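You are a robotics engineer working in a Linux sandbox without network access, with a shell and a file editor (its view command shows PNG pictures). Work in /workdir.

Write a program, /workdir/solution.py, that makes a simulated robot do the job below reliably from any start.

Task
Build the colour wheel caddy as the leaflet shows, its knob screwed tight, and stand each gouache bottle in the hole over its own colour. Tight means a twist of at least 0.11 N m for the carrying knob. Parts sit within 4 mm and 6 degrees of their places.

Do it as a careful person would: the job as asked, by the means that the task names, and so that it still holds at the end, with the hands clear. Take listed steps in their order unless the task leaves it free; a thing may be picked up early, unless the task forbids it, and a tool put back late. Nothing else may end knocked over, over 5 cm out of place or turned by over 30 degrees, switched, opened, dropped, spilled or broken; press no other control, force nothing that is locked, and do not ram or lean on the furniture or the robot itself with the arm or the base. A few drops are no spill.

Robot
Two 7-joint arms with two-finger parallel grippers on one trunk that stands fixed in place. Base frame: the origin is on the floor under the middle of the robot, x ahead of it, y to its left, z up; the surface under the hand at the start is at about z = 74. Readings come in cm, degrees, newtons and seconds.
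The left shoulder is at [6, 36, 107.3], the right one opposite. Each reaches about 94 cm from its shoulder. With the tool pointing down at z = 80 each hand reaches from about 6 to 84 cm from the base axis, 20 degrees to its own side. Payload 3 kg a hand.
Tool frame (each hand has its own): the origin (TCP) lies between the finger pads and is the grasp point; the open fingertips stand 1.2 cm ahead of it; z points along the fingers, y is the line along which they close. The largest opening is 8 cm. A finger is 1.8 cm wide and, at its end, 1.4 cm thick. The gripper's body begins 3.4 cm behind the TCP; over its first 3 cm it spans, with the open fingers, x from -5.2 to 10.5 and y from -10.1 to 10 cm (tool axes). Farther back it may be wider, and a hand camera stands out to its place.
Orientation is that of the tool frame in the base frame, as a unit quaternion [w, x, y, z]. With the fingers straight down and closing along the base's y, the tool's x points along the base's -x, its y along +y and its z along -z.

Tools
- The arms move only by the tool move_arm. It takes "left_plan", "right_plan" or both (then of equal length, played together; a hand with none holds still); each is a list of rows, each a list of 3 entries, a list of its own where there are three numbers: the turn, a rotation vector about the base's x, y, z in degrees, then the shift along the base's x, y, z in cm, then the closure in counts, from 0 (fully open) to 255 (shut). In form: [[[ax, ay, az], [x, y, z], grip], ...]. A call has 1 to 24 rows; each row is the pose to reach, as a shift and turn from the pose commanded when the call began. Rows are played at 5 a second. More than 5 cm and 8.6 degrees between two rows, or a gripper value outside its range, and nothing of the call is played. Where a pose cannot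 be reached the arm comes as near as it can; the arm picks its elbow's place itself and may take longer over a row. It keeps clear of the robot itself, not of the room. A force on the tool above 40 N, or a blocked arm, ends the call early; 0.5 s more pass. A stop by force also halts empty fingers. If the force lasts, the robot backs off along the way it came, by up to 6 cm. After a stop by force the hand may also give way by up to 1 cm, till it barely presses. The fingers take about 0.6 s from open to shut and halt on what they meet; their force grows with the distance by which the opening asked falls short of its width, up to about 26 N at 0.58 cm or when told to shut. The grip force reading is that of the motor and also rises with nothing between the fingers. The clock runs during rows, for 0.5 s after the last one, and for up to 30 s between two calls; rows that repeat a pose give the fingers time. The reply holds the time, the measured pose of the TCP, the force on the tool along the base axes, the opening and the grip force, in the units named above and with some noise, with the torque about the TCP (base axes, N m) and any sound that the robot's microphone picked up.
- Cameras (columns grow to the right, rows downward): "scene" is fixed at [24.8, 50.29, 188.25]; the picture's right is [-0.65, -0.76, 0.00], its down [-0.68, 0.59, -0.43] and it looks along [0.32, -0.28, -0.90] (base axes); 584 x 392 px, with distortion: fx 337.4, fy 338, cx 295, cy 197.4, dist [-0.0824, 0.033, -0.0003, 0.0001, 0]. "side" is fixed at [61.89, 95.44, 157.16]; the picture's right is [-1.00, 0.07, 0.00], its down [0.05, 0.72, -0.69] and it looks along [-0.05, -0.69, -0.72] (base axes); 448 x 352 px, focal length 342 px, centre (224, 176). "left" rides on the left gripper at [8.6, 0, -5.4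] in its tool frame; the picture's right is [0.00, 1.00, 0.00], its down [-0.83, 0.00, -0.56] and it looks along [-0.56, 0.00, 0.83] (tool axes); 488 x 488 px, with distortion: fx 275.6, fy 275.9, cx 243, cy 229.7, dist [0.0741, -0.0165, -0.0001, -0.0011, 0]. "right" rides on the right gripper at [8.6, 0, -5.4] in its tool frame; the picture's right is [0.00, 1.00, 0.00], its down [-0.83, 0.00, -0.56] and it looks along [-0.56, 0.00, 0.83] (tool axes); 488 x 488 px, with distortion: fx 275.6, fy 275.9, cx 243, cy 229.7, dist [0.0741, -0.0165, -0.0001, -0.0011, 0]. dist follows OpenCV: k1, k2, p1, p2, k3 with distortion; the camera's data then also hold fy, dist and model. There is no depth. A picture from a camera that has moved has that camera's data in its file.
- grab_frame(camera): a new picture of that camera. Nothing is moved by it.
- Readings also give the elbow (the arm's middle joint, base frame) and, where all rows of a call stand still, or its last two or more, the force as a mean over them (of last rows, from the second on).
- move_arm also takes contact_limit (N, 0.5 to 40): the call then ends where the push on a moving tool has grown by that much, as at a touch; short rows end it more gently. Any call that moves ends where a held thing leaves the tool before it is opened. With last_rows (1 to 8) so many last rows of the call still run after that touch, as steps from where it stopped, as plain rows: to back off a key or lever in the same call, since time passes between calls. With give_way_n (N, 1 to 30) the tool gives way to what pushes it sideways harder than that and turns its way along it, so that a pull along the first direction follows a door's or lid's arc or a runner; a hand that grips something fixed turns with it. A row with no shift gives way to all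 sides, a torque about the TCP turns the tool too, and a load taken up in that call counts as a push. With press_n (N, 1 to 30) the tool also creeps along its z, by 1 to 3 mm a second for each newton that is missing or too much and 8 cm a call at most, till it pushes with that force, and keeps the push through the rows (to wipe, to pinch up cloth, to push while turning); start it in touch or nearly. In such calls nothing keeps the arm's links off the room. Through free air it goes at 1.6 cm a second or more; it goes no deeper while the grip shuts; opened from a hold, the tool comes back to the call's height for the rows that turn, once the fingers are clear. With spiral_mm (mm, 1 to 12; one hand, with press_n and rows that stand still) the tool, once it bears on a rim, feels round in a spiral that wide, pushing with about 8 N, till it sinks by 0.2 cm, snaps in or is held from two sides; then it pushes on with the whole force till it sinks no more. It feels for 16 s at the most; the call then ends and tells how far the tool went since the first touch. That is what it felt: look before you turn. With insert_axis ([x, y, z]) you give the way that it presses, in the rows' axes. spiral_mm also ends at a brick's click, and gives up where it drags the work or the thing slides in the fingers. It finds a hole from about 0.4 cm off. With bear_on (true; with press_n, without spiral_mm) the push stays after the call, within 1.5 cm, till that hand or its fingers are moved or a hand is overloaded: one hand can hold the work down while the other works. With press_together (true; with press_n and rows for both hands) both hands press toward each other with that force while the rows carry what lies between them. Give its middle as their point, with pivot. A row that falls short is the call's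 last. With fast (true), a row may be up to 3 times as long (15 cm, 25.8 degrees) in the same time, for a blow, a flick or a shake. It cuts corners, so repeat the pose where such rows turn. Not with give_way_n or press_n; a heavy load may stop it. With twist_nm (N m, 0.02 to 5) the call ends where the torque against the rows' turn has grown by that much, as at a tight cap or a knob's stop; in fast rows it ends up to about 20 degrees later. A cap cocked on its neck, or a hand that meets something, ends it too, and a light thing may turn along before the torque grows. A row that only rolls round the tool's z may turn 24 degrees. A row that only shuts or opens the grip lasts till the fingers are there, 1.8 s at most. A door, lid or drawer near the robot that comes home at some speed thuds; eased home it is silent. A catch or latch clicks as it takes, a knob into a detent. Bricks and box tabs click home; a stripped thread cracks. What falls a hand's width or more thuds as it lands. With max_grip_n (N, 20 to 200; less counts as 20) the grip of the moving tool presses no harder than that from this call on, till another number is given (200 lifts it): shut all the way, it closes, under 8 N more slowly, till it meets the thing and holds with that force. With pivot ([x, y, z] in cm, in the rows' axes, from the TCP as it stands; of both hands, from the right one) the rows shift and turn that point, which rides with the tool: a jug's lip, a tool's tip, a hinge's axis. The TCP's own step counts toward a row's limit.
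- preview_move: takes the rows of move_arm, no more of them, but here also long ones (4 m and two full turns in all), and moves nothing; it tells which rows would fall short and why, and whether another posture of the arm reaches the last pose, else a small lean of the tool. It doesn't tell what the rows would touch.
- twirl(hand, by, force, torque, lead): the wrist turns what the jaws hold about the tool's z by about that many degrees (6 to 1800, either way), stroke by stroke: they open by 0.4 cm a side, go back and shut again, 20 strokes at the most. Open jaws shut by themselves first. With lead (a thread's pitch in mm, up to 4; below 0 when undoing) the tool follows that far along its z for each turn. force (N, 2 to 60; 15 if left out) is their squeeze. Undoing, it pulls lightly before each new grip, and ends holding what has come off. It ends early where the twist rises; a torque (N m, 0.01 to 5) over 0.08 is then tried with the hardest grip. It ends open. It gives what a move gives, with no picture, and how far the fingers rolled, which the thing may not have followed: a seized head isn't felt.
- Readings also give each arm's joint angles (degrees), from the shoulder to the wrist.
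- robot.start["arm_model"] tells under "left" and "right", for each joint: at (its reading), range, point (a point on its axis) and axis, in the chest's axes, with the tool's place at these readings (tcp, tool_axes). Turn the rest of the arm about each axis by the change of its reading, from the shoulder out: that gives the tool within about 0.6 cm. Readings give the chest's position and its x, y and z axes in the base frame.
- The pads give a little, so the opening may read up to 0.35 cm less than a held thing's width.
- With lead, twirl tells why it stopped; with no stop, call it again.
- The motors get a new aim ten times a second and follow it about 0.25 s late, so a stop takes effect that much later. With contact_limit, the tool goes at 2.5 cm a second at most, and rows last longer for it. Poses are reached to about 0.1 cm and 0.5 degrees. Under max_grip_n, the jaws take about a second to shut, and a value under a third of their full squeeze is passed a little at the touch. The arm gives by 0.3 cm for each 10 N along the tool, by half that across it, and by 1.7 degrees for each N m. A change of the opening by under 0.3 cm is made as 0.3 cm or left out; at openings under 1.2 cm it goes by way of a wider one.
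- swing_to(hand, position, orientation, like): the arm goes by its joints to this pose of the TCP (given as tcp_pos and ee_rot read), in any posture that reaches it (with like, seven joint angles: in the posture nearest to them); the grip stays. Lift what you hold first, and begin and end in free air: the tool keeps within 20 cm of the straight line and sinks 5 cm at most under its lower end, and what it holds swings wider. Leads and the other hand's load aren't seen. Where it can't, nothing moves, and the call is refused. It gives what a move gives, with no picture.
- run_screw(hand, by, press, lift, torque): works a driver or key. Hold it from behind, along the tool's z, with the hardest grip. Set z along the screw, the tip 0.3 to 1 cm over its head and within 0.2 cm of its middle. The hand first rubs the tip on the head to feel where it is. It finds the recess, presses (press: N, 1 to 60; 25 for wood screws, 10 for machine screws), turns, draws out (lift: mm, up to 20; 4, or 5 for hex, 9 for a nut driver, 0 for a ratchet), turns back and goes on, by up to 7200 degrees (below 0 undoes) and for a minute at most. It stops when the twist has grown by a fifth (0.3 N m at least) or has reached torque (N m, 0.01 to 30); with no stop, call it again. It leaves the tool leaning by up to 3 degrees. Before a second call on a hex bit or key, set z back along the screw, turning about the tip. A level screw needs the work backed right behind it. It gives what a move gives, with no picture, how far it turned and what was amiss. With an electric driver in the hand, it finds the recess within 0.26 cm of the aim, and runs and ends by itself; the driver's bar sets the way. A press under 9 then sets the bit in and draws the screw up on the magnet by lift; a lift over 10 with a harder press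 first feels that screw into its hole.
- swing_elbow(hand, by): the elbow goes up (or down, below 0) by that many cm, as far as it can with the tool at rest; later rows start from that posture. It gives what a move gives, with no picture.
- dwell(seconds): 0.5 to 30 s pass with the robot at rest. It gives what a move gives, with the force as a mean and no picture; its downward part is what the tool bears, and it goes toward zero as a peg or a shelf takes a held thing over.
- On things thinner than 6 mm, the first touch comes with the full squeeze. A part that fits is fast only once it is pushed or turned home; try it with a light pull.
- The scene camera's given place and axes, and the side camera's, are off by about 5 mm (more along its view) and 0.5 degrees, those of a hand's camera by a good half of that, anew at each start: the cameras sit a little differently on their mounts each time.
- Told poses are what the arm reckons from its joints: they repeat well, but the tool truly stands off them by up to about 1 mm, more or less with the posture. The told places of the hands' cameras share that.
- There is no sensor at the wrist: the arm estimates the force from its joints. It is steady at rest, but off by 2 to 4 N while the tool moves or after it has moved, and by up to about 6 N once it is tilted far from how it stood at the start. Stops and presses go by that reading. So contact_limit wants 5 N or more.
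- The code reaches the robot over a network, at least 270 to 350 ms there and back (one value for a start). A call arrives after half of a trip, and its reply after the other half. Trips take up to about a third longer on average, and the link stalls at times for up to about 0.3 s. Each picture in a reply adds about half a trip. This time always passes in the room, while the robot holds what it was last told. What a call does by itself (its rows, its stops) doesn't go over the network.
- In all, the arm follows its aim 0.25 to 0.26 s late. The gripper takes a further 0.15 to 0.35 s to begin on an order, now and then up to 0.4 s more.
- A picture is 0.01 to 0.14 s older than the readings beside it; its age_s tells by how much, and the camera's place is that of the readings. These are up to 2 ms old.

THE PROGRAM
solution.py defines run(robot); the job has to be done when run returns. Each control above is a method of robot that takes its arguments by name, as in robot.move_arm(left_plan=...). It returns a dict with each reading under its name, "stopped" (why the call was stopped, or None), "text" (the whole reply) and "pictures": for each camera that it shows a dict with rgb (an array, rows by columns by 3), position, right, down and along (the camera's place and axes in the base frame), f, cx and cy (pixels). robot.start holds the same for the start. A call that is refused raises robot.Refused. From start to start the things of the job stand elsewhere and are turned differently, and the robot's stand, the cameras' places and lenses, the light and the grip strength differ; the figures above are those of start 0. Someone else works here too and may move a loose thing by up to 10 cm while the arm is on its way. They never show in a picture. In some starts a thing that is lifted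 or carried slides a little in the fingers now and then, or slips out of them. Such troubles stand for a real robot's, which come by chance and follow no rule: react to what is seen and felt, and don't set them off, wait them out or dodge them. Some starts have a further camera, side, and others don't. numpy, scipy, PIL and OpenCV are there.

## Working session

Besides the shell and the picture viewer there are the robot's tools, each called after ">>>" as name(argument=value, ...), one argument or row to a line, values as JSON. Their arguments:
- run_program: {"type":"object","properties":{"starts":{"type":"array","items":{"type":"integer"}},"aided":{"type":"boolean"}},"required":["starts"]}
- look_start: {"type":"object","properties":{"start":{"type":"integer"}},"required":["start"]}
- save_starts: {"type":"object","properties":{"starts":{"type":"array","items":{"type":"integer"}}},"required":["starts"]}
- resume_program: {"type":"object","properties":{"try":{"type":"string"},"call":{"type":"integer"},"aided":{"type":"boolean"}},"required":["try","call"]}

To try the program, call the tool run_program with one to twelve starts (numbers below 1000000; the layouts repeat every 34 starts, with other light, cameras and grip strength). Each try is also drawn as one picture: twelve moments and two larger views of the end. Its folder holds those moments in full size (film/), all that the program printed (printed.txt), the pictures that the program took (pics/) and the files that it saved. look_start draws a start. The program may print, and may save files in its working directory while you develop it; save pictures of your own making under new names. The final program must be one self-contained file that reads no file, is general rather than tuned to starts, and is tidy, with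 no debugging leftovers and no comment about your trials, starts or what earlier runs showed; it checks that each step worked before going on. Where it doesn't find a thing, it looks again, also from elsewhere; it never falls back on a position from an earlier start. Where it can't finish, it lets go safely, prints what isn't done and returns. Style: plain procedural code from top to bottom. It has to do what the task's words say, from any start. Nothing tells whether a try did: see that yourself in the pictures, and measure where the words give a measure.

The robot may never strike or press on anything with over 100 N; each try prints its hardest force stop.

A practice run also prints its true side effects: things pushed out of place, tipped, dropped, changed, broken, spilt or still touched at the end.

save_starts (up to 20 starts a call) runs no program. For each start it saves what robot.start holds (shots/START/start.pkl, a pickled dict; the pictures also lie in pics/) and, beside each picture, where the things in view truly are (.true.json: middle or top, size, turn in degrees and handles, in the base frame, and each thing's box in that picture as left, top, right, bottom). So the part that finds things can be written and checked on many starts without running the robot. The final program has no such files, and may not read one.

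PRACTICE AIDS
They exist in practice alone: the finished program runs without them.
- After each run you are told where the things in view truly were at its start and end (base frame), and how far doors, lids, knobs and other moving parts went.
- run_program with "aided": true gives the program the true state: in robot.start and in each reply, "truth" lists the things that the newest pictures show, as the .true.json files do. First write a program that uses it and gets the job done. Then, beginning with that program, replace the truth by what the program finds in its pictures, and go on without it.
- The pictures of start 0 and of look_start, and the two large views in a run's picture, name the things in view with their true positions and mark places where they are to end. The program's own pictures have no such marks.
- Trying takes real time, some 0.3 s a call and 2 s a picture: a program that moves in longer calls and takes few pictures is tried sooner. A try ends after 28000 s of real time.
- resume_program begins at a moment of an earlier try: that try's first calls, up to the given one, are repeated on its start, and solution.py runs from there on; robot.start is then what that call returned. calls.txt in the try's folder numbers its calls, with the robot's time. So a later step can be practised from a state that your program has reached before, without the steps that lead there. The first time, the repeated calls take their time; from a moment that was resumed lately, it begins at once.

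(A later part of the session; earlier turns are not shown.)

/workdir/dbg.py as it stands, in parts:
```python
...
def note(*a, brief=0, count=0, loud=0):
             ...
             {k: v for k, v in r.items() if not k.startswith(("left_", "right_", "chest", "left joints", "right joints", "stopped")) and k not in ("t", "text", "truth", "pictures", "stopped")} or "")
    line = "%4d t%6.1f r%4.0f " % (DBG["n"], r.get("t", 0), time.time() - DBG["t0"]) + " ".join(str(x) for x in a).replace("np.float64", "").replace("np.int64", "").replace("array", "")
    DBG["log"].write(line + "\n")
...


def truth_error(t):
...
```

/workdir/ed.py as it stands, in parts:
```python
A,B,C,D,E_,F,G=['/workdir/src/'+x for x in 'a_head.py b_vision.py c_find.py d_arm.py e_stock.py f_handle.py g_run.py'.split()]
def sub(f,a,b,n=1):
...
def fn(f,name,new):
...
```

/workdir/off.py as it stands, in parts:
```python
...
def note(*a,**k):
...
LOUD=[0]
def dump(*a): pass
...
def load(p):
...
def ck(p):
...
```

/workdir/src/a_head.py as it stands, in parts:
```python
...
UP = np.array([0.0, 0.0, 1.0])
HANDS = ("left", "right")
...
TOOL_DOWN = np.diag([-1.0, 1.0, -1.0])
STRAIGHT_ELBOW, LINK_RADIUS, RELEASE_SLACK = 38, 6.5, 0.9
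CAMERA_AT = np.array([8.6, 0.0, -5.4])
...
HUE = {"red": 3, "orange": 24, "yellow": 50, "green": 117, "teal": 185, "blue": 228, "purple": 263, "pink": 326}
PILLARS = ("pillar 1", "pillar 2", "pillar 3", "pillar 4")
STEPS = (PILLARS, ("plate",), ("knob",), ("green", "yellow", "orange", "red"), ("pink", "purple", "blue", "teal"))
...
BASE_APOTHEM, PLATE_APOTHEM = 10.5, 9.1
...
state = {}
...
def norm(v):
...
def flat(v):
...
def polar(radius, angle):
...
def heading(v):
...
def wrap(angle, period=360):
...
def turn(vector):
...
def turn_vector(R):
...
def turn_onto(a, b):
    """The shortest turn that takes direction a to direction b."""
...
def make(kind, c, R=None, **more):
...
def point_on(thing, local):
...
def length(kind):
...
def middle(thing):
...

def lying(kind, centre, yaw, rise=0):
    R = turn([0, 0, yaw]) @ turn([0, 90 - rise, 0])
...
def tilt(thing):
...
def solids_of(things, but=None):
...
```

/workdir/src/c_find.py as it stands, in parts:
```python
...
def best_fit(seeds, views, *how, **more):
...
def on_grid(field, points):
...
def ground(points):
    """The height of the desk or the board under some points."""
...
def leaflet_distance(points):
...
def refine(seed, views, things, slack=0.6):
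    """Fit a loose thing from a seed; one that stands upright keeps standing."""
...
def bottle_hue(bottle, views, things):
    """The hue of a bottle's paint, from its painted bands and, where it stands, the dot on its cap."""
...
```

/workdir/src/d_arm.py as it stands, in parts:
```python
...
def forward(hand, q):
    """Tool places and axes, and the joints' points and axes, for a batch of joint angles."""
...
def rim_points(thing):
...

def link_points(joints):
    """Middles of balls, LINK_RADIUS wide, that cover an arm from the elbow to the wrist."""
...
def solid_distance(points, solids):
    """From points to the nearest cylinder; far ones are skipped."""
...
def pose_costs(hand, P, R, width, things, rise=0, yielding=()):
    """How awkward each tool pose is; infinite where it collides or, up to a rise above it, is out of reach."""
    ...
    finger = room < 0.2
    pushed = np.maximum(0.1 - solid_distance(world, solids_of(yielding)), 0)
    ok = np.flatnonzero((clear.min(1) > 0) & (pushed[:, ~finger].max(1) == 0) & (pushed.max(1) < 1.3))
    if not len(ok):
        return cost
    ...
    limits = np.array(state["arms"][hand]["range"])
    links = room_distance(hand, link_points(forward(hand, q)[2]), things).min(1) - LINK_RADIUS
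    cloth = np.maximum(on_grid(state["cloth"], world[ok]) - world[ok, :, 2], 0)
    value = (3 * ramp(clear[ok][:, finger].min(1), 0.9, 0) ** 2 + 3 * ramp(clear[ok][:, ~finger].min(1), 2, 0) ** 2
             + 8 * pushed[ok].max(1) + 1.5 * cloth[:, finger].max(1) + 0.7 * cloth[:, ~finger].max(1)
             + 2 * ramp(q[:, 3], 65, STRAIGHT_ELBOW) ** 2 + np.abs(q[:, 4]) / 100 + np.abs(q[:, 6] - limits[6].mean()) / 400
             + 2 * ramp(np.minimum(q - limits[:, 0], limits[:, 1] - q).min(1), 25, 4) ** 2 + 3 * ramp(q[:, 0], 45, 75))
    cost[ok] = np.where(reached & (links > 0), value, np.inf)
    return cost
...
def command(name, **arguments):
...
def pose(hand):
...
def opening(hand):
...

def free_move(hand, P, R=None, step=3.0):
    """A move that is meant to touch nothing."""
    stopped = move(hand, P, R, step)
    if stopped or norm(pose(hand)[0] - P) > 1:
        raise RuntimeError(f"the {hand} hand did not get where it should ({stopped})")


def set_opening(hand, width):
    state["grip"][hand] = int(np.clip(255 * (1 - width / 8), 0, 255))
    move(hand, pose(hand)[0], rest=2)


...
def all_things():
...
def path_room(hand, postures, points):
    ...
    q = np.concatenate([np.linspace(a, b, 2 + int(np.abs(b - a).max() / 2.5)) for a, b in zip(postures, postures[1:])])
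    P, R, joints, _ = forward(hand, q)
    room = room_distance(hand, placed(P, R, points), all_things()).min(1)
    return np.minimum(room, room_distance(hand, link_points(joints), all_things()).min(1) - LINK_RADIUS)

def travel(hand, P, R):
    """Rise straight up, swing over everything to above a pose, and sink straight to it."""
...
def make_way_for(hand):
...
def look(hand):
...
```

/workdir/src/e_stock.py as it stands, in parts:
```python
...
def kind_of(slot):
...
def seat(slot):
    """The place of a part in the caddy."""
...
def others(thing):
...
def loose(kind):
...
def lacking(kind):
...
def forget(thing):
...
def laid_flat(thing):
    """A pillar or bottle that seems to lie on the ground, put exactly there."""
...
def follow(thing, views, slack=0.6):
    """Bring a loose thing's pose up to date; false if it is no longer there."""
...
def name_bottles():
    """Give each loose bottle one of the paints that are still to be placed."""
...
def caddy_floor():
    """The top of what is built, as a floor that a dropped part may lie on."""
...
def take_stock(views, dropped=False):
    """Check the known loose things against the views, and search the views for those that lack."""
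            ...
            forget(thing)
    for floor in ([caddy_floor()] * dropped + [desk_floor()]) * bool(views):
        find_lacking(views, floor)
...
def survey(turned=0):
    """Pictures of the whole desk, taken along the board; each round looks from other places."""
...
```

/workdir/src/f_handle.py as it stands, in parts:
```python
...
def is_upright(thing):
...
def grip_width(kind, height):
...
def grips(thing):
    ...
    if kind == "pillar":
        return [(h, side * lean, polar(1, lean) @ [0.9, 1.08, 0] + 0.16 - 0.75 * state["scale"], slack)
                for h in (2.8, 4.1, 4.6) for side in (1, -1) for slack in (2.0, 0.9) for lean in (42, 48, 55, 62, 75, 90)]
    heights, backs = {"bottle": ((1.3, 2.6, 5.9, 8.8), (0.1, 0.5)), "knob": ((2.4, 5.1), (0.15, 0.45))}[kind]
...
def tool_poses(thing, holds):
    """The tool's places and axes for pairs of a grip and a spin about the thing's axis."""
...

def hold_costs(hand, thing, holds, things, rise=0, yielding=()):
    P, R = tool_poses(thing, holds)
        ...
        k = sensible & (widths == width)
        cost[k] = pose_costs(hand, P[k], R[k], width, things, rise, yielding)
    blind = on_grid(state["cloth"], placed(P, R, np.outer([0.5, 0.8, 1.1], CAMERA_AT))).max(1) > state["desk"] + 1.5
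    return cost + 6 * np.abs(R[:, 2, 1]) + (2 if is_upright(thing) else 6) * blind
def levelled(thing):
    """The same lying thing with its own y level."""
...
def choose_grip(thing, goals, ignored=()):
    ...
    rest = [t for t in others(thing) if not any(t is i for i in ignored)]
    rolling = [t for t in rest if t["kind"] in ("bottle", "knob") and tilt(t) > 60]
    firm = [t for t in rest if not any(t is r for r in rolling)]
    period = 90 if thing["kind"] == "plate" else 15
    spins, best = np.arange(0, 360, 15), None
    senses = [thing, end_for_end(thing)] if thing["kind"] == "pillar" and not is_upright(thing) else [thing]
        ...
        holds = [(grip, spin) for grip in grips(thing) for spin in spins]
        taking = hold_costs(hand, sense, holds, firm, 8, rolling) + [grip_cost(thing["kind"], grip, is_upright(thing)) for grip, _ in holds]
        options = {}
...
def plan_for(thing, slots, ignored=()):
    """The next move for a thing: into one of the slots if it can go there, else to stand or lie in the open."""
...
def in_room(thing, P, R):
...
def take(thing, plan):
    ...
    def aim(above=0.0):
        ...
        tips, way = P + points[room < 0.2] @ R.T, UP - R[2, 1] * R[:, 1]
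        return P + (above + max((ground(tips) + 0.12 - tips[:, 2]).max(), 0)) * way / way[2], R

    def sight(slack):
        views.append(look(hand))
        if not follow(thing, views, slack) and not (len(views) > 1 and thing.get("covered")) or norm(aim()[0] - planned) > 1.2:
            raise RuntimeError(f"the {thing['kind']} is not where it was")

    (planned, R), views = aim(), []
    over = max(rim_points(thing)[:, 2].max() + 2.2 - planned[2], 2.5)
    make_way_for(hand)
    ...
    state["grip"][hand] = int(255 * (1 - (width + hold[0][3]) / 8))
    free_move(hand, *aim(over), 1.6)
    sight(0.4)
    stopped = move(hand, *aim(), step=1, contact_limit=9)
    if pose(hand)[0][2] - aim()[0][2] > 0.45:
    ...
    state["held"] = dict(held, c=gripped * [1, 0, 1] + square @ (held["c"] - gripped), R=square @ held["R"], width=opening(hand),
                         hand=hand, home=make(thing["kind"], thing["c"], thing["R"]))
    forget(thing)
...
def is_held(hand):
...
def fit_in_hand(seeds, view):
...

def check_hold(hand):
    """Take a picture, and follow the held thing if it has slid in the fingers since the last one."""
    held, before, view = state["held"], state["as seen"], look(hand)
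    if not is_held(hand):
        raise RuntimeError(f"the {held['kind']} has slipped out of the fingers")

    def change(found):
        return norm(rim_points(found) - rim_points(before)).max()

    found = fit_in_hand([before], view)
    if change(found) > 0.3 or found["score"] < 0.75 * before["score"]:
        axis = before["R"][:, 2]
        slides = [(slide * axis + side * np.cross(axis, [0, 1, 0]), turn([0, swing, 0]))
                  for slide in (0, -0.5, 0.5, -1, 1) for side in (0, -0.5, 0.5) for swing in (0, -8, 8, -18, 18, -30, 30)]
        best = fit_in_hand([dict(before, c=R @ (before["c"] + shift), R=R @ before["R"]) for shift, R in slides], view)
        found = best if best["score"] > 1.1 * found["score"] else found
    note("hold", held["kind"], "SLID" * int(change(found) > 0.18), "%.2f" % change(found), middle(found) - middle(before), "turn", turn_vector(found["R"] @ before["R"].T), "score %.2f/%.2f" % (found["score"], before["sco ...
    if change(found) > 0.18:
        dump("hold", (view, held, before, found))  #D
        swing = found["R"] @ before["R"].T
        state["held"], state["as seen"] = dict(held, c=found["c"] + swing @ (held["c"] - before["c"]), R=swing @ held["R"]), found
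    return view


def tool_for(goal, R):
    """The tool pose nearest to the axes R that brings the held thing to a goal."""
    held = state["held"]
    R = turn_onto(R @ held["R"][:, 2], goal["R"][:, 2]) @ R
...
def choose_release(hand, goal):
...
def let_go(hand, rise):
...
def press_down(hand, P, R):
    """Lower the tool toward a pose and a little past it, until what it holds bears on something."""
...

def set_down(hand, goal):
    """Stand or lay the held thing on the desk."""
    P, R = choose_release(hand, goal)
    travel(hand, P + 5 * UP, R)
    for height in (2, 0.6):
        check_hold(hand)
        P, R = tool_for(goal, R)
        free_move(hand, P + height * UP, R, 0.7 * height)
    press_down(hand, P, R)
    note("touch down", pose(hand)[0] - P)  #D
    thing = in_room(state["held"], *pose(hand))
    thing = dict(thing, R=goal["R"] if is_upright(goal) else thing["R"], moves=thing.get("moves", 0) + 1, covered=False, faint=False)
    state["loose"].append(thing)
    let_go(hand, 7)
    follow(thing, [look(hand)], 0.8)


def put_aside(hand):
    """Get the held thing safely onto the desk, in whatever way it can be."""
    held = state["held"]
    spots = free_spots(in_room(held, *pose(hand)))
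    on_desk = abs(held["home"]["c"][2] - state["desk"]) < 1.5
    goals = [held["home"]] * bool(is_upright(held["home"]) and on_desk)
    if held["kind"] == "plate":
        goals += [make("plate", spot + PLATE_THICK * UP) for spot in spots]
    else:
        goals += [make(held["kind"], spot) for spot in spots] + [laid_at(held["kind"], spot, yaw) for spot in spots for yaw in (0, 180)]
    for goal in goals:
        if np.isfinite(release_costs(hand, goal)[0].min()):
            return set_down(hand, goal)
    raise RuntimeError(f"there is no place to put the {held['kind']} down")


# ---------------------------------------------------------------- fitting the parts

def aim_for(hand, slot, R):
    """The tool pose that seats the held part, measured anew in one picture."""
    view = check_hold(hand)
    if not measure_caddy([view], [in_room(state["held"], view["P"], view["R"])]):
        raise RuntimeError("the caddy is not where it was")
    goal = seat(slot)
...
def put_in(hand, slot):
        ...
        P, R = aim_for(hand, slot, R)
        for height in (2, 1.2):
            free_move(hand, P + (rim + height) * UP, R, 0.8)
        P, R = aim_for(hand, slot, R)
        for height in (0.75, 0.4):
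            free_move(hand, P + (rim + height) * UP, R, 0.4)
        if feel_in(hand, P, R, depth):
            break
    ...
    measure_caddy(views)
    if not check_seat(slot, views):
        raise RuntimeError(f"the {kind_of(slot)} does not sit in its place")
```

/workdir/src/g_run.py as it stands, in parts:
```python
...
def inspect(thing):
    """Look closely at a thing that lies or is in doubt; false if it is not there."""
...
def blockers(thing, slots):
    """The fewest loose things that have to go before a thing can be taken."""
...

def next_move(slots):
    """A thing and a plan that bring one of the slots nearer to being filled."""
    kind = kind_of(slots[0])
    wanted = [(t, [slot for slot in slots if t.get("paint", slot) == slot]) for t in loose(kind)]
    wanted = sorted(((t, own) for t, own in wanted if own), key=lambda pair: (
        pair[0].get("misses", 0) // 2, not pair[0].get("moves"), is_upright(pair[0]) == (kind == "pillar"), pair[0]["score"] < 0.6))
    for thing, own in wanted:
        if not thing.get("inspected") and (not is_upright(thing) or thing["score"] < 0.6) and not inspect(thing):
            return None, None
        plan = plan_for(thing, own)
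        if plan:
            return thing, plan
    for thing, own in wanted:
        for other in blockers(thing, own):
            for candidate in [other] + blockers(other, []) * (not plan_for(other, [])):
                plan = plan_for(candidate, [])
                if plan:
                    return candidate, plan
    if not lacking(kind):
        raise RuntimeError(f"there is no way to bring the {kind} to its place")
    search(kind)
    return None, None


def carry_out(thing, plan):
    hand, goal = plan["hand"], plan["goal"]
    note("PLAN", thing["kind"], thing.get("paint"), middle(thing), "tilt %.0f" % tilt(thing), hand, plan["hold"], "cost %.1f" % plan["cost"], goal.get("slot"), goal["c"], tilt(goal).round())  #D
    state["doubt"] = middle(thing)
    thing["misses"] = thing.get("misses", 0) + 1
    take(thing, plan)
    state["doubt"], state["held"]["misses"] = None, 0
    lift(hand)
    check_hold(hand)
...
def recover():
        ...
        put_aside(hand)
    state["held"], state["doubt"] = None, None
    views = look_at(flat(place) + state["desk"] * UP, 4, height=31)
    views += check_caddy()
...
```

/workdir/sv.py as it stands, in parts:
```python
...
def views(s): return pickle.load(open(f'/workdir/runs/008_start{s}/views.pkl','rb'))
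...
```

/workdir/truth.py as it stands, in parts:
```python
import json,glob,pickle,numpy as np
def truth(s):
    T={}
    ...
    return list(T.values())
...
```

View /workdir/v/m.png

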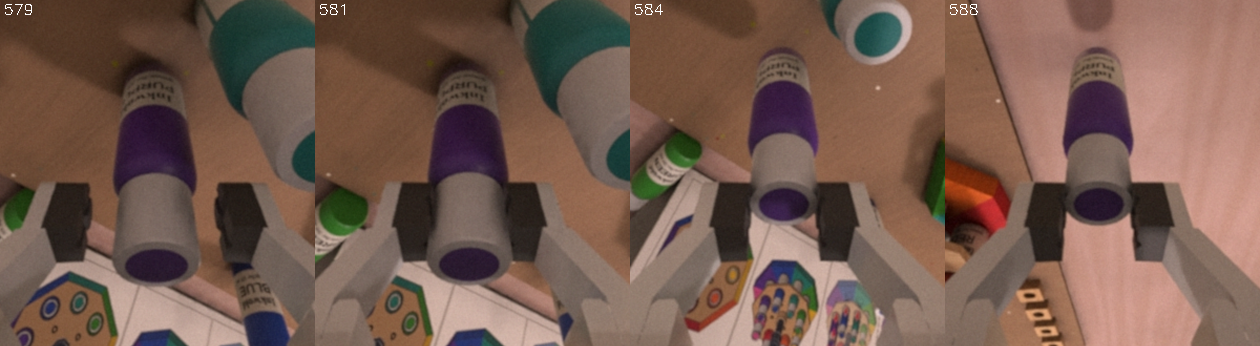

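```bash
cd /workdir && python3 - <<'E'
from ed import *
sub(A,'38, 6.5, 0.9','38, 6.2, 0.9')
fn(D,'link_points','''
def link_points(hand, q):
    """Middles of balls, LINK_RADIUS wide, that cover an arm from the elbow to the wrist; the forearm bulges to the left."""
    _, _, joints, axes = forward(hand, q)
    elbow, wrist, left = joints[:, 3], joints[:, 4], axes[:, 5] * np.sign(state["arms"][hand]["axis"][5][1])
    shares = ((1, 0), (0.5, 0), (0.25, 0), (0, 0), (0.45, 4), (0.3, 6.5), (0.15, 7), (0, 7.5), (0, 4))
    return np.stack([wrist + share * (elbow - wrist) + bulge * left for share, bulge in shares] + [joints[:, 6]], 1)
''')
sub(D,'link_points(forward(hand, q)[2])','link_points(hand, q)')
sub(D,'    P, R, joints, _ = forward(hand, q)\n','    P, R, _, _ = forward(hand, q)\n'); sub(D,'link_points(joints), all','link_points(hand, q), all')
sub(D,', rise=0, yielding=()):',', rise=0):')
sub(D,'''    pushed = np.maximum(0.1 - solid_distance(world, solids_of(yielding)), 0)
    ok = np.flatnonzero((clear.min(1) > 0) & (pushed[:, ~finger].max(1) == 0) & (pushed.max(1) < 1.3))
''','''    ok = np.flatnonzero(clear.min(1) > 0)
''')
sub(D,'+ 8 * pushed[ok].max(1) ','')
fn(D,'move','''
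def move(hand, P, R=None, step=3.0, rest=0, ease=1, **options):
    """Go straight to a pose, slowing down if ease is above 1; tells why the move was stopped, if it was."""
    here, axes = pose(hand)
    shift, spin = P - here, np.zeros(3) if R is None else turn_vector(R @ axes.T)
    count = int(np.clip(np.ceil(ease * max(norm(shift) / step, norm(spin) / 7)), 1, 24 - rest))
    rows = [[list(spin * share), list(shift * share), state["grip"][hand]] for share in 1 - (np.arange(count)[::-1] / count) ** ease]
    return command("move_arm", **{hand + "_plan": rows + rows[-1:] * rest}, **options)["stopped"]
''')
fn(D,'free_move','''
def free_move(hand, P, R=None, step=3.0):
    """A move that is meant to touch nothing."""
    for _ in range(2):
        stopped = move(hand, P, R, step)
        if stopped:
            raise RuntimeError(f"the {hand} hand was {stopped}")
        if norm(pose(hand)[0] - P) < 0.6:
            return
    raise RuntimeError(f"the {hand} hand did not get where it should")
''')
sub(F,'def hold_costs(hand, thing, holds, things, rise=0, yielding=()):','def hold_costs(hand, thing, holds, things, rise=0):')
sub(F,'width, things, rise, yielding)','width, things, rise)')
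sub(F,'''    blind = on_grid''','''    for place, axes in thing.get("tried", ()):
        cost += 4 * np.exp(-(norm(P - middle(thing) - place) / 2) ** 2 - ((R - axes) ** 2).sum((1, 2)) / 0.2)
    blind = on_grid''')
sub(F,'''    rolling = [t for t in rest if t["kind"] in ("bottle", "knob") and tilt(t) > 60]
    firm = [t for t in rest if not any(t is r for r in rolling)]
''','')
sub(F,'holds, firm, 8, rolling)','holds, rest, 8)')
sub(F,'''    period = 90 if thing["kind"] == "plate" else 15
''','''    strays = solids_of([t for t in rest if "slot" not in t and t["kind"] != "base"])
    goals = [goal for goal in goals if solid_distance(rim_points(goal), strays).min() > 0]
    period = 90 if thing["kind"] == "plate" else 15
''')
sub(F,'+ 0.16 - 0.75 * state["scale"], slack)','+ 0.22 - 0.75 * state["scale"], slack)')
sub(F,'for lean in (42, 48, 55, 62, 75, 90)]','for lean in (44, 48, 55, 65, 69, 75, 90)]')
sub(F,'ground(tips) + 0.12 -','ground(tips) + 0.2 -')
sub(F,'''        if not follow(thing, views, slack) and not (len(views) > 1 and thing.get("covered")) or norm(aim()[0] - planned) > 1.2:
            raise RuntimeError(f"the {thing['kind']} is not where it was")
''','''        gone = refine(thing, views[-1:], others(thing), slack)["score"] < 0.4 * thing["score"] * (len(views) > 1)
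        there = not gone and follow(thing, views, slack) or len(views) > 1 and thing.get("covered")
        if not there or norm(aim()[0] - planned) > 1.2:
            raise RuntimeError(f"the {thing['kind']} is not where it was")
''')
sub(F,'''    over = max(rim_points''','''    thing["tried"] = [*thing.get("tried", ()), (planned - middle(thing), R)]
    over = max(rim_points''')
sub(F,'stopped = move(hand, *aim(), step=1, contact_limit=9)','stopped = move(hand, *aim(), step=0.6, ease=2, contact_limit=9)')
sub(F,'hand=hand, home=make(','hand=hand, tried=[], home=make(')
sub(G,'''    thing["misses"] = thing.get("misses", 0) + 1
''',''); sub(G,'''    state["doubt"], state["held"]["misses"] = None, 0
''','''    state["doubt"] = None
''')
fn(F,'check_hold','''
def check_hold(hand):
    """Take a picture, and follow the held thing if it has slid in the fingers since the last one."""
    held, before, view = state["held"], state["as seen"], look(hand)
    if not is_held(hand):
        raise RuntimeError(f"the {held['kind']} has slipped out of the fingers")

    def change(found):
        return norm(rim_points(found) - rim_points(before)).max()

    def better(found, slides, sides, swings):
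        axis = before["R"][:, 2]
        best = fit_in_hand([dict(before, c=R @ (before["c"] + slide * axis + side * np.cross(axis, [0, 1, 0])), R=R @ before["R"])
                            for slide in slides for side in sides for R in turn(np.outer(swings, [0, 1, 0]))], view)
        return best if best["score"] > max(1.12 * found["score"], 0.5) else found

    found = better(fit_in_hand([before], view), np.arange(-2.4, 2.5, 0.4), [0], [0])
    if change(found) > 0.35 or found["score"] < 0.8 * before["score"]:
        found = better(found, np.arange(-2.1, 2.2, 0.7), [0, -0.5, 0.5], [0, -8, 8, -18, 18, -30, 30, -44, 44, -58, 58])
    slid = change(found) > (0.35 if held["kind"] in ("bottle", "knob") else 0.18)
    note("hold", held["kind"], "SLID" * int(slid), "%.2f" % change(found), middle(found) - middle(before), "turn", turn_vector(found["R"] @ before["R"].T), "score %.2f/%.2f" % (found["score"], before["score"]), "w %.2f" % (opening(hand) - held["width"]), truth_error(in_room(held, view["P"], view["R"])))  #D
    if slid:
        dump("hold", (view, held, before, found))  #D
        swing = found["R"] @ before["R"].T
        state["held"], state["as seen"] = dict(held, c=found["c"] + swing @ (held["c"] - before["c"]), R=swing @ held["R"]), found
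    return view
''')
fn(F,'set_down','''
def set_down(hand, goal):
    """Stand or lay the held thing on the desk."""
    P, R = choose_release(hand, goal)
    travel(hand, P + 5 * UP, R)
    for height in (3, 0.7):
        check_hold(hand)
        P, R = tool_for(hand, goal, R)
        move(hand, P + height * UP, R, 0.4, contact_limit=7)
    press_down(hand, P, R)
    note("touch down", pose(hand)[0] - P)  #D
    held = state["held"]
    thing = dict(held, c=goal["c"], R=goal["R"], moves=held.get("moves", 0) + 1, covered=False, faint=False)
    state["loose"].append(thing)
    let_go(hand, 7)
    follow(thing, [look(hand)], 0.8)


def draw_aside(thing):
    """Set the fingertips astride a lying thing that is too hemmed in to be gripped, and drag it clear; false if they can't."""
    thing.update(levelled(thing))
    kind, rest = thing["kind"], others(thing)
    shifts = polar(3.5, np.arange(0, 360, 22.5))
    axis = point_on(thing, np.linspace(0, length(kind), 5)[:, None] * UP)
    ways = axis + (np.array([0, 0.3, 1])[:, None, None] * shifts)[:, :, None]
    gaps = np.minimum(solid_distance(ways, solids_of(rest)), leaflet_distance(ways)).min(2)
    steps = ground(ways[2, :, :, None] + polar(2.8, np.arange(8) * 45.0)).max((1, 2)) > ground(axis).max()
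    merit = np.minimum(gaps[2], 5) - 0.5 * on_grid(state["cloth"], ways[2]).mean(1) - 3 * steps - 0.1 * shifts[:, 0]
    shift = shifts[np.argmax(merit - 20 * (gaps[1] < np.minimum(gaps[0], 2) - 0.1))]
    heights = {"pillar": [2.8], "bottle": [2.6] + [4.5] * (not thing.get("covered")), "knob": [5.1]}[kind]
    radius = grip_width(kind, heights[0]) / 2
    holds = [((h, lean, 1.15 + 0.82 * radius, -0.85 * radius), spin) for h in heights for lean in (90, -90) for spin in (0, 180)]
    costs = {h: hold_costs(h, thing, holds, rest, 5) + hold_costs(h, dict(thing, c=thing["c"] + shift), holds, rest, 5) for h in HANDS}
    hand = min(HANDS, key=lambda h: costs[h].min())
    note("PLAN draw aside", kind, thing.get("paint"), shift, hand, costs[hand])  #D
    if not np.isfinite(costs[hand].min()):
        return False
    P, R = (a[0] for a in tool_poses(thing, [holds[costs[hand].argmin()]]))
    make_way_for(hand)
    travel(hand, P + 4 * UP, R)
    set_opening(hand, 1.15 * radius)
    move(hand, P - 0.6 * UP, R, 0.2, contact_limit=6)
    move(hand, pose(hand)[0] + shift, R, 0.2, press_n=7)
    free_move(hand, pose(hand)[0] + 5 * UP, R, 1)
    thing.update(c=thing["c"] + shift, inspected=False, moves=thing.get("moves", 0) + 1)
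    return True
''')
fn(F,'tool_for','''
def tool_for(hand, goal, R):
    """The tool pose nearest to the axes R that brings the held thing to a goal."""
    held = state["held"]
    R = turn_onto(R @ held["R"][:, 2], goal["R"][:, 2]) @ R
    if held["kind"] == "plate":
        R = turn([0, 0, wrap(heading(goal["R"][:, 0]) - heading(R @ held["R"][:, 0]), 90)]) @ R
    P = goal["c"] - R @ held["c"]
    if not np.isfinite(pose_costs(hand, P[None] + 0.3 * UP, R[None], opening(hand), all_things(), leeway=0.3)[0]):
        raise RuntimeError(f"the {goal['kind']} has shifted too far in the fingers")
    return P, R
''')
sub(D,'def pose_costs(hand, P, R, width, things, rise=0):','def pose_costs(hand, P, R, width, things, rise=0, leeway=0):')
sub(D,'clear.min(1) > 0)','clear.min(1) > -leeway)'); sub(D,'reached & (links > 0)','reached & (links > -leeway)')
sub(F,'''    P, R = tool_for(goal, R)
    if not np.isfinite(pose_costs(hand, P[None] + 0.3 * UP, R[None], opening(hand), all_things())[0]):
        raise RuntimeError(f"the {goal['kind']} has shifted too far in the fingers")
    return P, R


def feel_in''','''    return tool_for(hand, goal, R)


def feel_in''')
sub(F,'''        for height in (2, 1.2):
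            free_move(hand, P + (rim + height) * UP, R, 0.8)
''','''        for height in (2.2, 1.2):
            move(hand, P + (rim + height) * UP, R, 0.3 * height, contact_limit=8)
''')
sub(F,'''            free_move(hand, P + (rim + height) * UP, R, 0.4)
''','''            move(hand, P + (rim + height) * UP, R, 0.25, contact_limit=8)
''')
# seats
fn(E_,'check_seat','''
def fit_at_seat(slot, views):
    part = seat(slot)
    seeds = [dict(part, c=part["c"] + rise * UP) for rise in (0, 0.8, 1.6)]
    found = best_fit(seeds, views, [0.2, 0.2, 0.4], [3, 3, 3 * (slot == "plate")], (7, 5, 3, 2, 2), solids_of(others(part)))
    note("seated?", slot, middle(found) - middle(part), "tilt %.1f score %.2f" % (tilt(found), found["score"]), found["seen"], truth_error(found))  #D
    return make(part["kind"], found["c"], found["R"], score=found["score"], seen=found["seen"])


def sits(thing, slot):
    off = middle(thing) - middle(seat(slot))
    return norm(flat(off)) < 0.36 and abs(off[2]) < (1.2 if slot == "knob" else 0.36) and tilt(thing) < 5


def check_seat(slot, views):
    """Whether the views show a part at its place; if not, it counts as loose again."""
    found = fit_at_seat(slot, views)
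    if found["seen"] < 30 or found["score"] > 0.4 and sits(found, slot):
        return True
    note("NOT SEATED", slot)  #D
    dump("unseated", views)  #D
    state["built"].remove(slot)
    if found["score"] > 0.5:
        state["loose"].append(dict(found, hue=HUE.get(slot)))
        name_bottles()
    return False


def find_in_seats(views):
    """Look for a dropped part in the caddy's open seats; one that fell home counts as built."""
    slots = next((step for step in STEPS[:3] if not set(step) <= set(state["built"])), HUE)
    for slot in [s for s in slots if s not in state["built"]]:
        found = fit_at_seat(slot, views)
        if not lacking(kind_of(slot)) or found["score"] < 0.55 or found["seen"] < 60:
            continue
        if slot in HUE:
            found["hue"] = bottle_hue(found, views, all_things())
        state["loose"].append(found)
        name_bottles()
        if slot != "knob" and found.get("paint", slot) == slot and sits(found, slot):
            forget(found)
            state["built"].append(slot)
''')
sub(E_,'''    for floor in ([caddy_floor()] * dropped''','''    if dropped and views:
        find_in_seats(views)
    for floor in ([caddy_floor()] * dropped''')
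fn(G,'next_move','''
def next_move(slots):
    """A thing and a plan that bring one of the slots nearer to being filled; none where a look or a nudge had to come first."""
    kind = kind_of(slots[0])
    wanted = [(t, [slot for slot in slots if t.get("paint", slot) == slot]) for t in loose(kind)]
    wanted = sorted(((t, own) for t, own in wanted if own), key=lambda pair: (
        len(pair[0].get("tried", ())) // 2, norm(flat(middle(pair[0]) - state["base"]["c"])) > BASE_APOTHEM, not pair[0].get("moves"),
        is_upright(pair[0]) == (kind == "pillar"), pair[0]["score"] < 0.6))
    for thing, own in wanted:
        if not thing.get("inspected") and (not is_upright(thing) or thing["score"] < 0.6) and not inspect(thing):
            return None, None
        plan = plan_for(thing, own)
        if plan:
            return thing, plan
    for thing, own in wanted:
        for other in blockers(thing, own):
            for candidate in [other] if plan_for(other, []) else blockers(other, []):
                if not is_upright(candidate) and not candidate.get("inspected") and not inspect(candidate):
                    return None, None
                plan = plan_for(candidate, [])
                if plan:
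                    return candidate, plan
    if any(60 < tilt(thing) < 120 and thing.get("moves", 0) < 5 and draw_aside(thing) for thing, _ in wanted):
        return None, None
    if not lacking(kind):
        raise RuntimeError(f"there is no way to bring the {kind} to its place")
    search()
    return None, None
''')
fn(E_,'search','''
def search():
    """Look all over the desk, from new places each time, for a thing that has gone missing."""
    state["surveys"] += 1
    take_stock(survey(state["surveys"]), dropped=True)
''')
E
cat > t15.py <<'E'
from off import *
import off
def show(p): print(p and (p['hand'],np.round(p['hold'][0],2),p['hold'][1],round(p['cost'],1),p['goal'].get('slot'),p['goal']['c'],tilt(p['goal'])))
for c in ('023_start20/c_0084.pkl','023_start20/c_0109.pkl','022_start0/c_0082.pkl'):
    try: ck(c)
    except Exception: continue
    p=[t for t in loose('pillar') if tilt(t)>30][0]; p.update(laid_flat(p)); show(plan_for(p,PILLARS))
ck('023_start19/c_0688.pkl')
t=[t for t in loose('bottle') if t['paint']=='yellow'][0]; show(plan_for(t,['yellow'])); b=blockers(t,['yellow']); print([x['paint'] for x in b]); show(plan_for(t,[t['paint']],b))
ck('023_start28/c_0526.pkl')
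t=[t for t in loose('bottle') if t['paint']=='green'][0]; show(plan_for(t,['green'])); b=blockers(t,['green']); print([x['paint'] for x in b]); [show(plan_for(x,[])) for x in b]
LOUD[0]=1
try: draw_aside(t)
except KeyError as e: print(e)
view,held,before,found=load('023_start26/d_hold_0584.pkl'); off.look=lambda h:view; t0=time.time(); check_hold('right'); print(time.time()-t0)
E
python3 t15.py | sed -e 's/np.float64//g; s/array//g' | cut -c1-200
```

```text
('right', ([  4.6 , -44.  ,   0.92,   2.  ]), np.int64(0), (7.9), 'pillar 3', ([68.41, 15.86, 75.64]), (0.0))
('right', ([  4.6 , -44.  ,   0.87,   2.  ]), np.int64(0), (10.2), 'pillar 2', ([60.49, 18.94, 76.04]), (0.0))
None
['teal']
('right', ([  1.3, 120. ,   0.5,   2. ]), np.int64(180), (12.5), None, ([ 35.01, -10.  ,  74.73]), (89.99999999999999))
None
['pink']
('right', ([  8.8, -90. ,   0.5,   2. ]), np.int64(345), (23.9), None, ([39.06,  0.  , 75.33]), (89.99999999999999))
PLAN draw aside bottle green [-2.47 -2.47  0.  ] left [inf inf inf inf]
hold bottle SLID 1.91 [0.01 0.04 1.9 ] turn [-0.25 -0.25  0.01] score 0.72/0.58 w -0.13 TRUE[purple e[0.1  0.06 1.88] tilt 0.1/0]
1.7471387386322021
```

```bash
cd /workdir && ls && wc -l src/* && cat ed.py off.py build.py sm.sh
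```

```text
build.py
cal.pkl
cam.py
dbg.py
ed.py
exp
lay.py
lg.py
mont.py
off.py
pics
pm.py
runs
shots
sm.sh
solution.py
src
start0
sv.py
t1.py
t10.py
t11.py
t12.py
t13.py
t14.py
t15.py
t2.py
t3.py
t4.py
t5.py
t6.py
t7.py
t8.py
t9.py
truth.py
v
  168 src/a_head.py
  183 src/b_vision.py
  397 src/c_find.py
  272 src/d_arm.py
  270 src/e_stock.py
  528 src/f_handle.py
  155 src/g_run.py
 1973 total
A,B,C,D,E_,F,G=['/workdir/src/'+x for x in 'a_head.py b_vision.py c_find.py d_arm.py e_stock.py f_handle.py g_run.py'.split()]
def sub(f,a,b,n=1):
    s=open(f).read(); assert s.count(a)>=1,(f,a); open(f,'w').write(s.replace(a,b) if n==0 else s.replace(a,b,n))
import re
def span(s,name):
    a=s.index('\ndef %s('%name)+1; m=re.search(r'\n\n\n(?=def |# ---)',s[a:]); return a,(a+m.start()+1 if m else len(s.rstrip('\n'))+1)
def fn(f,name,new):
    s=open(f).read(); a,b=span(s,name); new=new.strip('\n')+'\n'
    open(f,'w').write(s[:a]+new+s[b:] if new.strip() else s[:a]+s[b+2:])
def show(f,name):
    s=open(f).read(); a,b=span(s,name); print(s[a:b])
import glob,pickle,sys,time
import numpy as np, cv2
from mont import mont
from truth import short
np.set_printoptions(precision=2,suppress=True,linewidth=170)
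for f in sorted(glob.glob('/workdir/src/*.py')): exec(compile(open(f).read(),f,'exec'))
exec(open('/workdir/dbg.py').read())
def note(*a,**k):
    if LOUD[0]: print(*a)
LOUD=[0]
def dump(*a): pass
def fresh():
    state.clear(); state.update(scale=0.97,eye={h:np.zeros(6) for h in HANDS},calibrated={h:False for h in HANDS})
def old(s):
    D=pickle.load(open(f'/workdir/runs/008_start{s}/views.pkl','rb')); fresh()
    return {k:make_view(v,v['hand'],v['width']) for k,v in D['V'].items()},D['truth']
def bgr(v): return np.clip(v['image'],0,255).astype(np.uint8)[:,:,::-1].copy()
def overlay(things,v,z=2,solids=(),crop=None):
    im=cv2.resize(bgr(v),None,fx=z,fy=z,interpolation=cv2.INTER_CUBIC); U=[]
    for t in things:
        p,_=visible_outline(t,v,solids)
        for u in project(v,point_on(t,p)): cv2.circle(im,tuple(np.round(u*z+(z-1)/2).astype(int)),1,(255,0,255),-1)
    if crop:
        u=(project(v,middle(things[0]))*z).astype(int); im=cv2.copyMakeBorder(im,crop,crop,crop,crop,0); u=np.clip(u,0,488*z); im=im[u[1]:u[1]+2*crop,u[0]:u[0]+2*crop]
    return im
def tget(T,n): return [t for t in T if n in t['name']]
def oldcal(s):
    V,T=old(s); c=pickle.load(open('/workdir/cal.pkl','rb'))[s]
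    state.update(eye=c['eye'],scale=c['scale'],calibrated={h:True for h in HANDS}); return V,T,c['base']
def rect(v,t,w=3,lo=-1,hi=11,res=50):
    a=t['R'][:,2]; n=unit(np.cross(a,camera(v)[0]-middle(t))); s=state['scale']
    Z,X=np.meshgrid(np.arange(hi*res,lo*res,-1)/res,np.arange(-w*res,w*res)/res,indexing='ij')
    im=np.clip(sample(v['image'],project(v,t['c']+s*(Z[...,None]*a+X[...,None]*n)),cv2.INTER_CUBIC),0,255).astype(np.uint8)[:,:,::-1].copy()
    for z in range(lo,hi+1):
        y=int((hi-z)*res); cv2.line(im,(0,y),(25,y),(0,255,255),1); cv2.line(im,(2*w*res-25,y),(2*w*res,y),(0,255,255),1); cv2.putText(im,str(z),(27,y+4),0,.4,(0,255,255))
    for x in np.arange(-w,w,.5): cv2.line(im,(int((x+w)*res),0),(int((x+w)*res),12),(0,255,255),1)
    return im
def axes_for(a): return turn_onto(UP,unit(a)) if angle_between(a,UP)<179 else turn([180,0,0])
def start_state():
    state.update(desk=74.0,white={h:np.array([215.,195,170]) for h in HANDS})
def boot(V):
    start_state(); vs=[v for k,v in V.items() if k!='up']
    b=find_base(vs)
    for h in HANDS: b=calibrate(h,[v for v in vs if v['hand']==h],b,h=='left')
    state['desk']=b['c'][2]-2.2*state['scale']-.6
    vs=[v for k,v in V.items() if k[0] in 'LR']
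    find_furniture(vs); return vs,b
def err(t,T):
    c=[x for x in T if t['kind'] in x['name']]; m=middle(t)+(.5*UP if t['kind']=='plate' else 0)
    x=min(c,key=lambda x:norm(m-x['centre'])); e=m-x['centre']
    return '%s e%s tilt %.0f/%d sc %.2f'%(short(x['name']),e,tilt(t),x['tilt'],t['score']) if norm(e)<2 else 'FALSE %s tilt %.0f sc %.2f'%(m,tilt(t),t['score'])
def allthings(s):
    V,T=old(s); vs,b=boot(V); th=[b]; th+=find_plate(vs,th); th+=find_standing_bottles(vs,th)
    for t in tget(T,'bottle'):
        if t['tilt']>5: th+=find_lying_bottle(vs,th,t['name'].split()[0])
    th+=find_knob(vs,th); th+=find_pillars(vs,th)[:4]
    return V,T,vs,th

def big(v):
    if isinstance(v,dict) and 'image' in v: return dict(v,image=np.float32(v['image']))
    return type(v)(big(x) for x in v) if isinstance(v,(list,tuple)) else v
def load(p):
    d,st,T=pickle.load(open('/workdir/runs/'+p,'rb')); state.clear(); state.update(st,cloth=np.zeros(GRID.shape[:2],np.float32)); DBG['truth']=T; return big(d)
def save(ims,c=4):
    while len(ims)%c: ims=ims+[0*ims[0]]
    cv2.imwrite('/workdir/v/m.png',np.vstack([np.hstack(ims[i:i+c]) for i in range(0,len(ims),c)]))
def ck(p):
    st,n=pickle.load(open('/workdir/runs/'+p,'rb')); state.clear(); state.update(st,cloth=np.float32(st['cloth']))
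import glob,sys
# build.py [final] [checkpoint.pkl] [experiment.py]
src=''.join(open(f).read() for f in sorted(glob.glob('/workdir/src/*.py')))
if 'final' in sys.argv:
    src='\n'.join(l for l in src.split('\n') if not l.endswith('#D'))
else:
    d=open('/workdir/dbg.py').read()
    for a in sys.argv[1:]:
        if a.endswith('.pkl'): d=d.replace('RESUME = None','RESUME = %r'%('/workdir/runs/'+a))
        if a.endswith('.py'): d+='\n'+open(a).read()
    src+=d
compile(src,'solution.py','exec'); open('/workdir/solution.py','w').write(src); print(len(src.split('\n')),'lines')
#!/bin/bash
python3 lg.py $1 ${2:-0} ${3:-9999} | grep -E "PLAN|MISHAP|feel|SLID|NOT SEAT|STOP|heard" | grep -v "torque grew" | sed -e 's/ tool \[.*//' | cut -c1-${4:-170}
```

```bash
cd /workdir && grep -n "^def \|^class " src/*.py
```

```text
src/a_head.py:54:def norm(v):
src/a_head.py:58:def unit(v):
src/a_head.py:63:def flat(v):
src/a_head.py:67:def polar(radius, angle):
src/a_head.py:72:def heading(v):
src/a_head.py:76:def wrap(angle, period=360):
src/a_head.py:80:def turn(vector):
src/a_head.py:84:def turn_vector(R):
src/a_head.py:88:def angle_between(a, b):
src/a_head.py:92:def turn_onto(a, b):
src/a_head.py:97:def tool_axes(yaw, pitch=0):
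src/a_head.py:102:def make(kind, c, R=None, **more):
src/a_head.py:106:def point_on(thing, local):
src/a_head.py:110:def length(kind):
src/a_head.py:114:def middle(thing):
src/a_head.py:118:def lying(kind, centre, yaw, rise=0):
src/a_head.py:123:def tilt(thing):
src/a_head.py:127:def cylinders(thing):
src/a_head.py:134:def solids_of(things, but=None):
src/a_head.py:138:def cylinder_distance(points, foot, axis, height, radius):
src/a_head.py:146:def box_distance(points, centre, R, half):
src/a_head.py:151:def hidden(points, eye, solids, slack):
src/b_vision.py:4:def make_view(picture, hand, width):
src/b_vision.py:13:def camera(view, eye=None):
src/b_vision.py:19:def project(view, points, eye=None):
src/b_vision.py:32:def sample(image, uv, how=cv2.INTER_LINEAR):
src/b_vision.py:39:def open_part(view):
src/b_vision.py:55:def sees(view, points, solids=()):
src/b_vision.py:62:def circle(centre, radius, count):
src/b_vision.py:67:def line(a, b, count):
src/b_vision.py:72:def octagon(apothem, z):
src/b_vision.py:77:def faces(kind, points, eye):
src/b_vision.py:82:def outline(kind, eye):
src/b_vision.py:112:def find_edges(view, points, tangents, reach, eye=None):
src/b_vision.py:131:def visible_outline(thing, view, solids):
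src/b_vision.py:138:def fit(thing, views, shift, twist, reaches, solids=(), scale=0, mount=0):
src/c_find.py:4:def plan_view(view, z, cells):
src/c_find.py:14:def window(centre, reach):
src/c_find.py:20:def view_window(view):
src/c_find.py:25:def fuse(views, z, feature):
src/c_find.py:39:def edges(image, view=None):
src/c_find.py:47:def blur(field, width):
src/c_find.py:53:def hue_of(rgb, hand):
src/c_find.py:59:def ramp(x, lo, hi):
src/c_find.py:63:def likeness(rgb, hand, paint):
src/c_find.py:78:def respond(field, points, weights):
src/c_find.py:88:def edge_response(field, points, tangents):
src/c_find.py:92:def paint_field(views, z, paint):
src/c_find.py:96:def ring_response(views, floor, height, radii):
src/c_find.py:103:def patch(x0, x1, y0, y1):
src/c_find.py:107:def peaks(response, yaws, count, apart, floor=0.0):
src/c_find.py:123:def nearest_views(views, point, count):
src/c_find.py:128:def best_fit(seeds, views, *how, **more):
src/c_find.py:132:def seen_colours(views, points, solids=()):
src/c_find.py:137:def mean_likeness(colours, paint):
src/c_find.py:144:def find_base(views):
src/c_find.py:165:def calibrate(hand, views, base, first):
src/c_find.py:174:def find_furniture(views):
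src/c_find.py:201:def on_grid(field, points):
src/c_find.py:205:def ground(points):
src/c_find.py:211:def leaflet_distance(points):
src/c_find.py:217:def desk_floor():
src/c_find.py:224:def free_floor(floor, things, gap):
src/c_find.py:234:def find_cloth(views, things):
src/c_find.py:253:def refine(seed, views, things, slack=0.6):
src/c_find.py:264:def polish(thing, views, things):
src/c_find.py:278:def side_colours(thing, views, things, lo, hi):
src/c_find.py:289:def find_plate(views, things, floor):
src/c_find.py:299:def find_standing_bottles(views, things, floor):
src/c_find.py:309:def find_lying_bottle(views, things, floor, paint):
src/c_find.py:331:def find_knob(views, things, floor):
src/c_find.py:348:def find_pillars(views, things, floor):
src/c_find.py:387:def bottle_hue(bottle, views, things):
src/d_arm.py:4:def forward(hand, q):
src/d_arm.py:17:def shoulder(hand):
src/d_arm.py:21:def inverse(hand, P, R, seed=None):
src/d_arm.py:43:def hand_points(width):
src/d_arm.py:56:def rim_points(thing):
src/d_arm.py:61:def link_points(hand, q):
src/d_arm.py:69:def solid_distance(points, solids):
src/d_arm.py:81:def room_distance(hand, points, things):
src/d_arm.py:97:def placed(P, R, points):
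src/d_arm.py:101:def pose_costs(hand, P, R, width, things, rise=0, leeway=0):
src/d_arm.py:126:def command(name, **arguments):
src/d_arm.py:132:def pose(hand):
src/d_arm.py:137:def opening(hand):
src/d_arm.py:141:def move(hand, P, R=None, step=3.0, rest=0, ease=1, **options):
src/d_arm.py:150:def free_move(hand, P, R=None, step=3.0):
src/d_arm.py:161:def set_opening(hand, width):
src/d_arm.py:166:def shut(hand):
src/d_arm.py:171:def all_things():
src/d_arm.py:175:def path_room(hand, postures, points):
src/d_arm.py:183:def travel(hand, P, R):
src/d_arm.py:226:def park_place(hand):
src/d_arm.py:230:def park(hand):
src/d_arm.py:235:def make_way_for(hand):
src/d_arm.py:239:def look(hand):
src/d_arm.py:245:def look_at(point, count, hands=HANDS, height=24.0):
src/d_arm.py:269:def widen(hand):
src/e_stock.py:4:def kind_of(slot):
src/e_stock.py:8:def seat(slot):
src/e_stock.py:19:def caddy():
src/e_stock.py:23:def others(thing):
src/e_stock.py:27:def loose(kind):
src/e_stock.py:31:def lacking(kind):
src/e_stock.py:35:def forget(thing):
src/e_stock.py:39:def is_there(thing, views, rest):
src/e_stock.py:47:def in_sight(thing, views):
src/e_stock.py:53:def laid_flat(thing):
src/e_stock.py:62:def follow(thing, views, slack=0.6):
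src/e_stock.py:77:def name_bottles():
src/e_stock.py:88:def add_bottles(bottles, views):
src/e_stock.py:94:def caddy_floor():
src/e_stock.py:100:def find_lacking(views, floor):
src/e_stock.py:118:def take_stock(views, dropped=False):
src/e_stock.py:131:def sweep(hand, places, yaw, pitch):
src/e_stock.py:144:def survey(turned=0):
src/e_stock.py:157:def set_up():
src/e_stock.py:187:def search():
src/e_stock.py:193:def measure_caddy(views, carried=()):
src/e_stock.py:213:def fit_at_seat(slot, views):
src/e_stock.py:221:def sits(thing, slot):
src/e_stock.py:226:def check_seat(slot, views):
src/e_stock.py:240:def find_in_seats(views):
src/e_stock.py:256:def check_caddy():
src/f_handle.py:4:def is_upright(thing):
src/f_handle.py:8:def grip_width(kind, height):
src/f_handle.py:13:def grips(thing):
src/f_handle.py:31:def tool_poses(thing, holds):
src/f_handle.py:40:def hold_costs(hand, thing, holds, things, rise=0):
src/f_handle.py:54:def levelled(thing):
src/f_handle.py:62:def end_for_end(thing):
src/f_handle.py:66:def grip_cost(kind, grip, upright):
src/f_handle.py:72:def choose_grip(thing, goals, ignored=()):
src/f_handle.py:97:def free_spots(thing):
src/f_handle.py:112:def laid_at(kind, spot, yaw):
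src/f_handle.py:117:def plan_for(thing, slots, ignored=()):
src/f_handle.py:140:def in_tool(thing, P, R):
src/f_handle.py:144:def in_room(thing, P, R):
src/f_handle.py:148:def check_surroundings(thing, views):
src/f_handle.py:158:def take(thing, plan):
src/f_handle.py:209:def lift(hand):
src/f_handle.py:227:def is_held(hand):
src/f_handle.py:231:def fit_in_hand(seeds, view):
src/f_handle.py:236:def check_hold(hand):
src/f_handle.py:263:def tool_for(hand, goal, R):
src/f_handle.py:275:def release_costs(hand, goal):
src/f_handle.py:284:def choose_release(hand, goal):
src/f_handle.py:292:def let_go(hand, rise):
src/f_handle.py:299:def press_down(hand, P, R):
src/f_handle.py:312:def set_down(hand, goal):
src/f_handle.py:329:def draw_aside(thing):
src/f_handle.py:359:def put_aside(hand):
src/f_handle.py:377:def aim_for(hand, slot, R):
src/f_handle.py:389:def feel_in(hand, P, R, depth):
src/f_handle.py:407:def roll(hand, angle, step, **options):
src/f_handle.py:415:def wrist_room(hand, way):
src/f_handle.py:423:def screw_stroke(hand):
src/f_handle.py:433:def grip_knob(hand, wind_back):
src/f_handle.py:459:def tighten():
src/f_handle.py:472:def easier_place():
src/f_handle.py:484:def carry_caddy(place):
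src/f_handle.py:500:def put_in(hand, slot):
src/g_run.py:5:def inspect(thing):
src/g_run.py:22:def blockers(thing, slots):
src/g_run.py:35:def next_move(slots):
src/g_run.py:64:def carry_out(thing, plan):
src/g_run.py:78:def recover():
src/g_run.py:91:def build():
src/g_run.py:125:def finish():
src/g_run.py:137:def run(robot):
```

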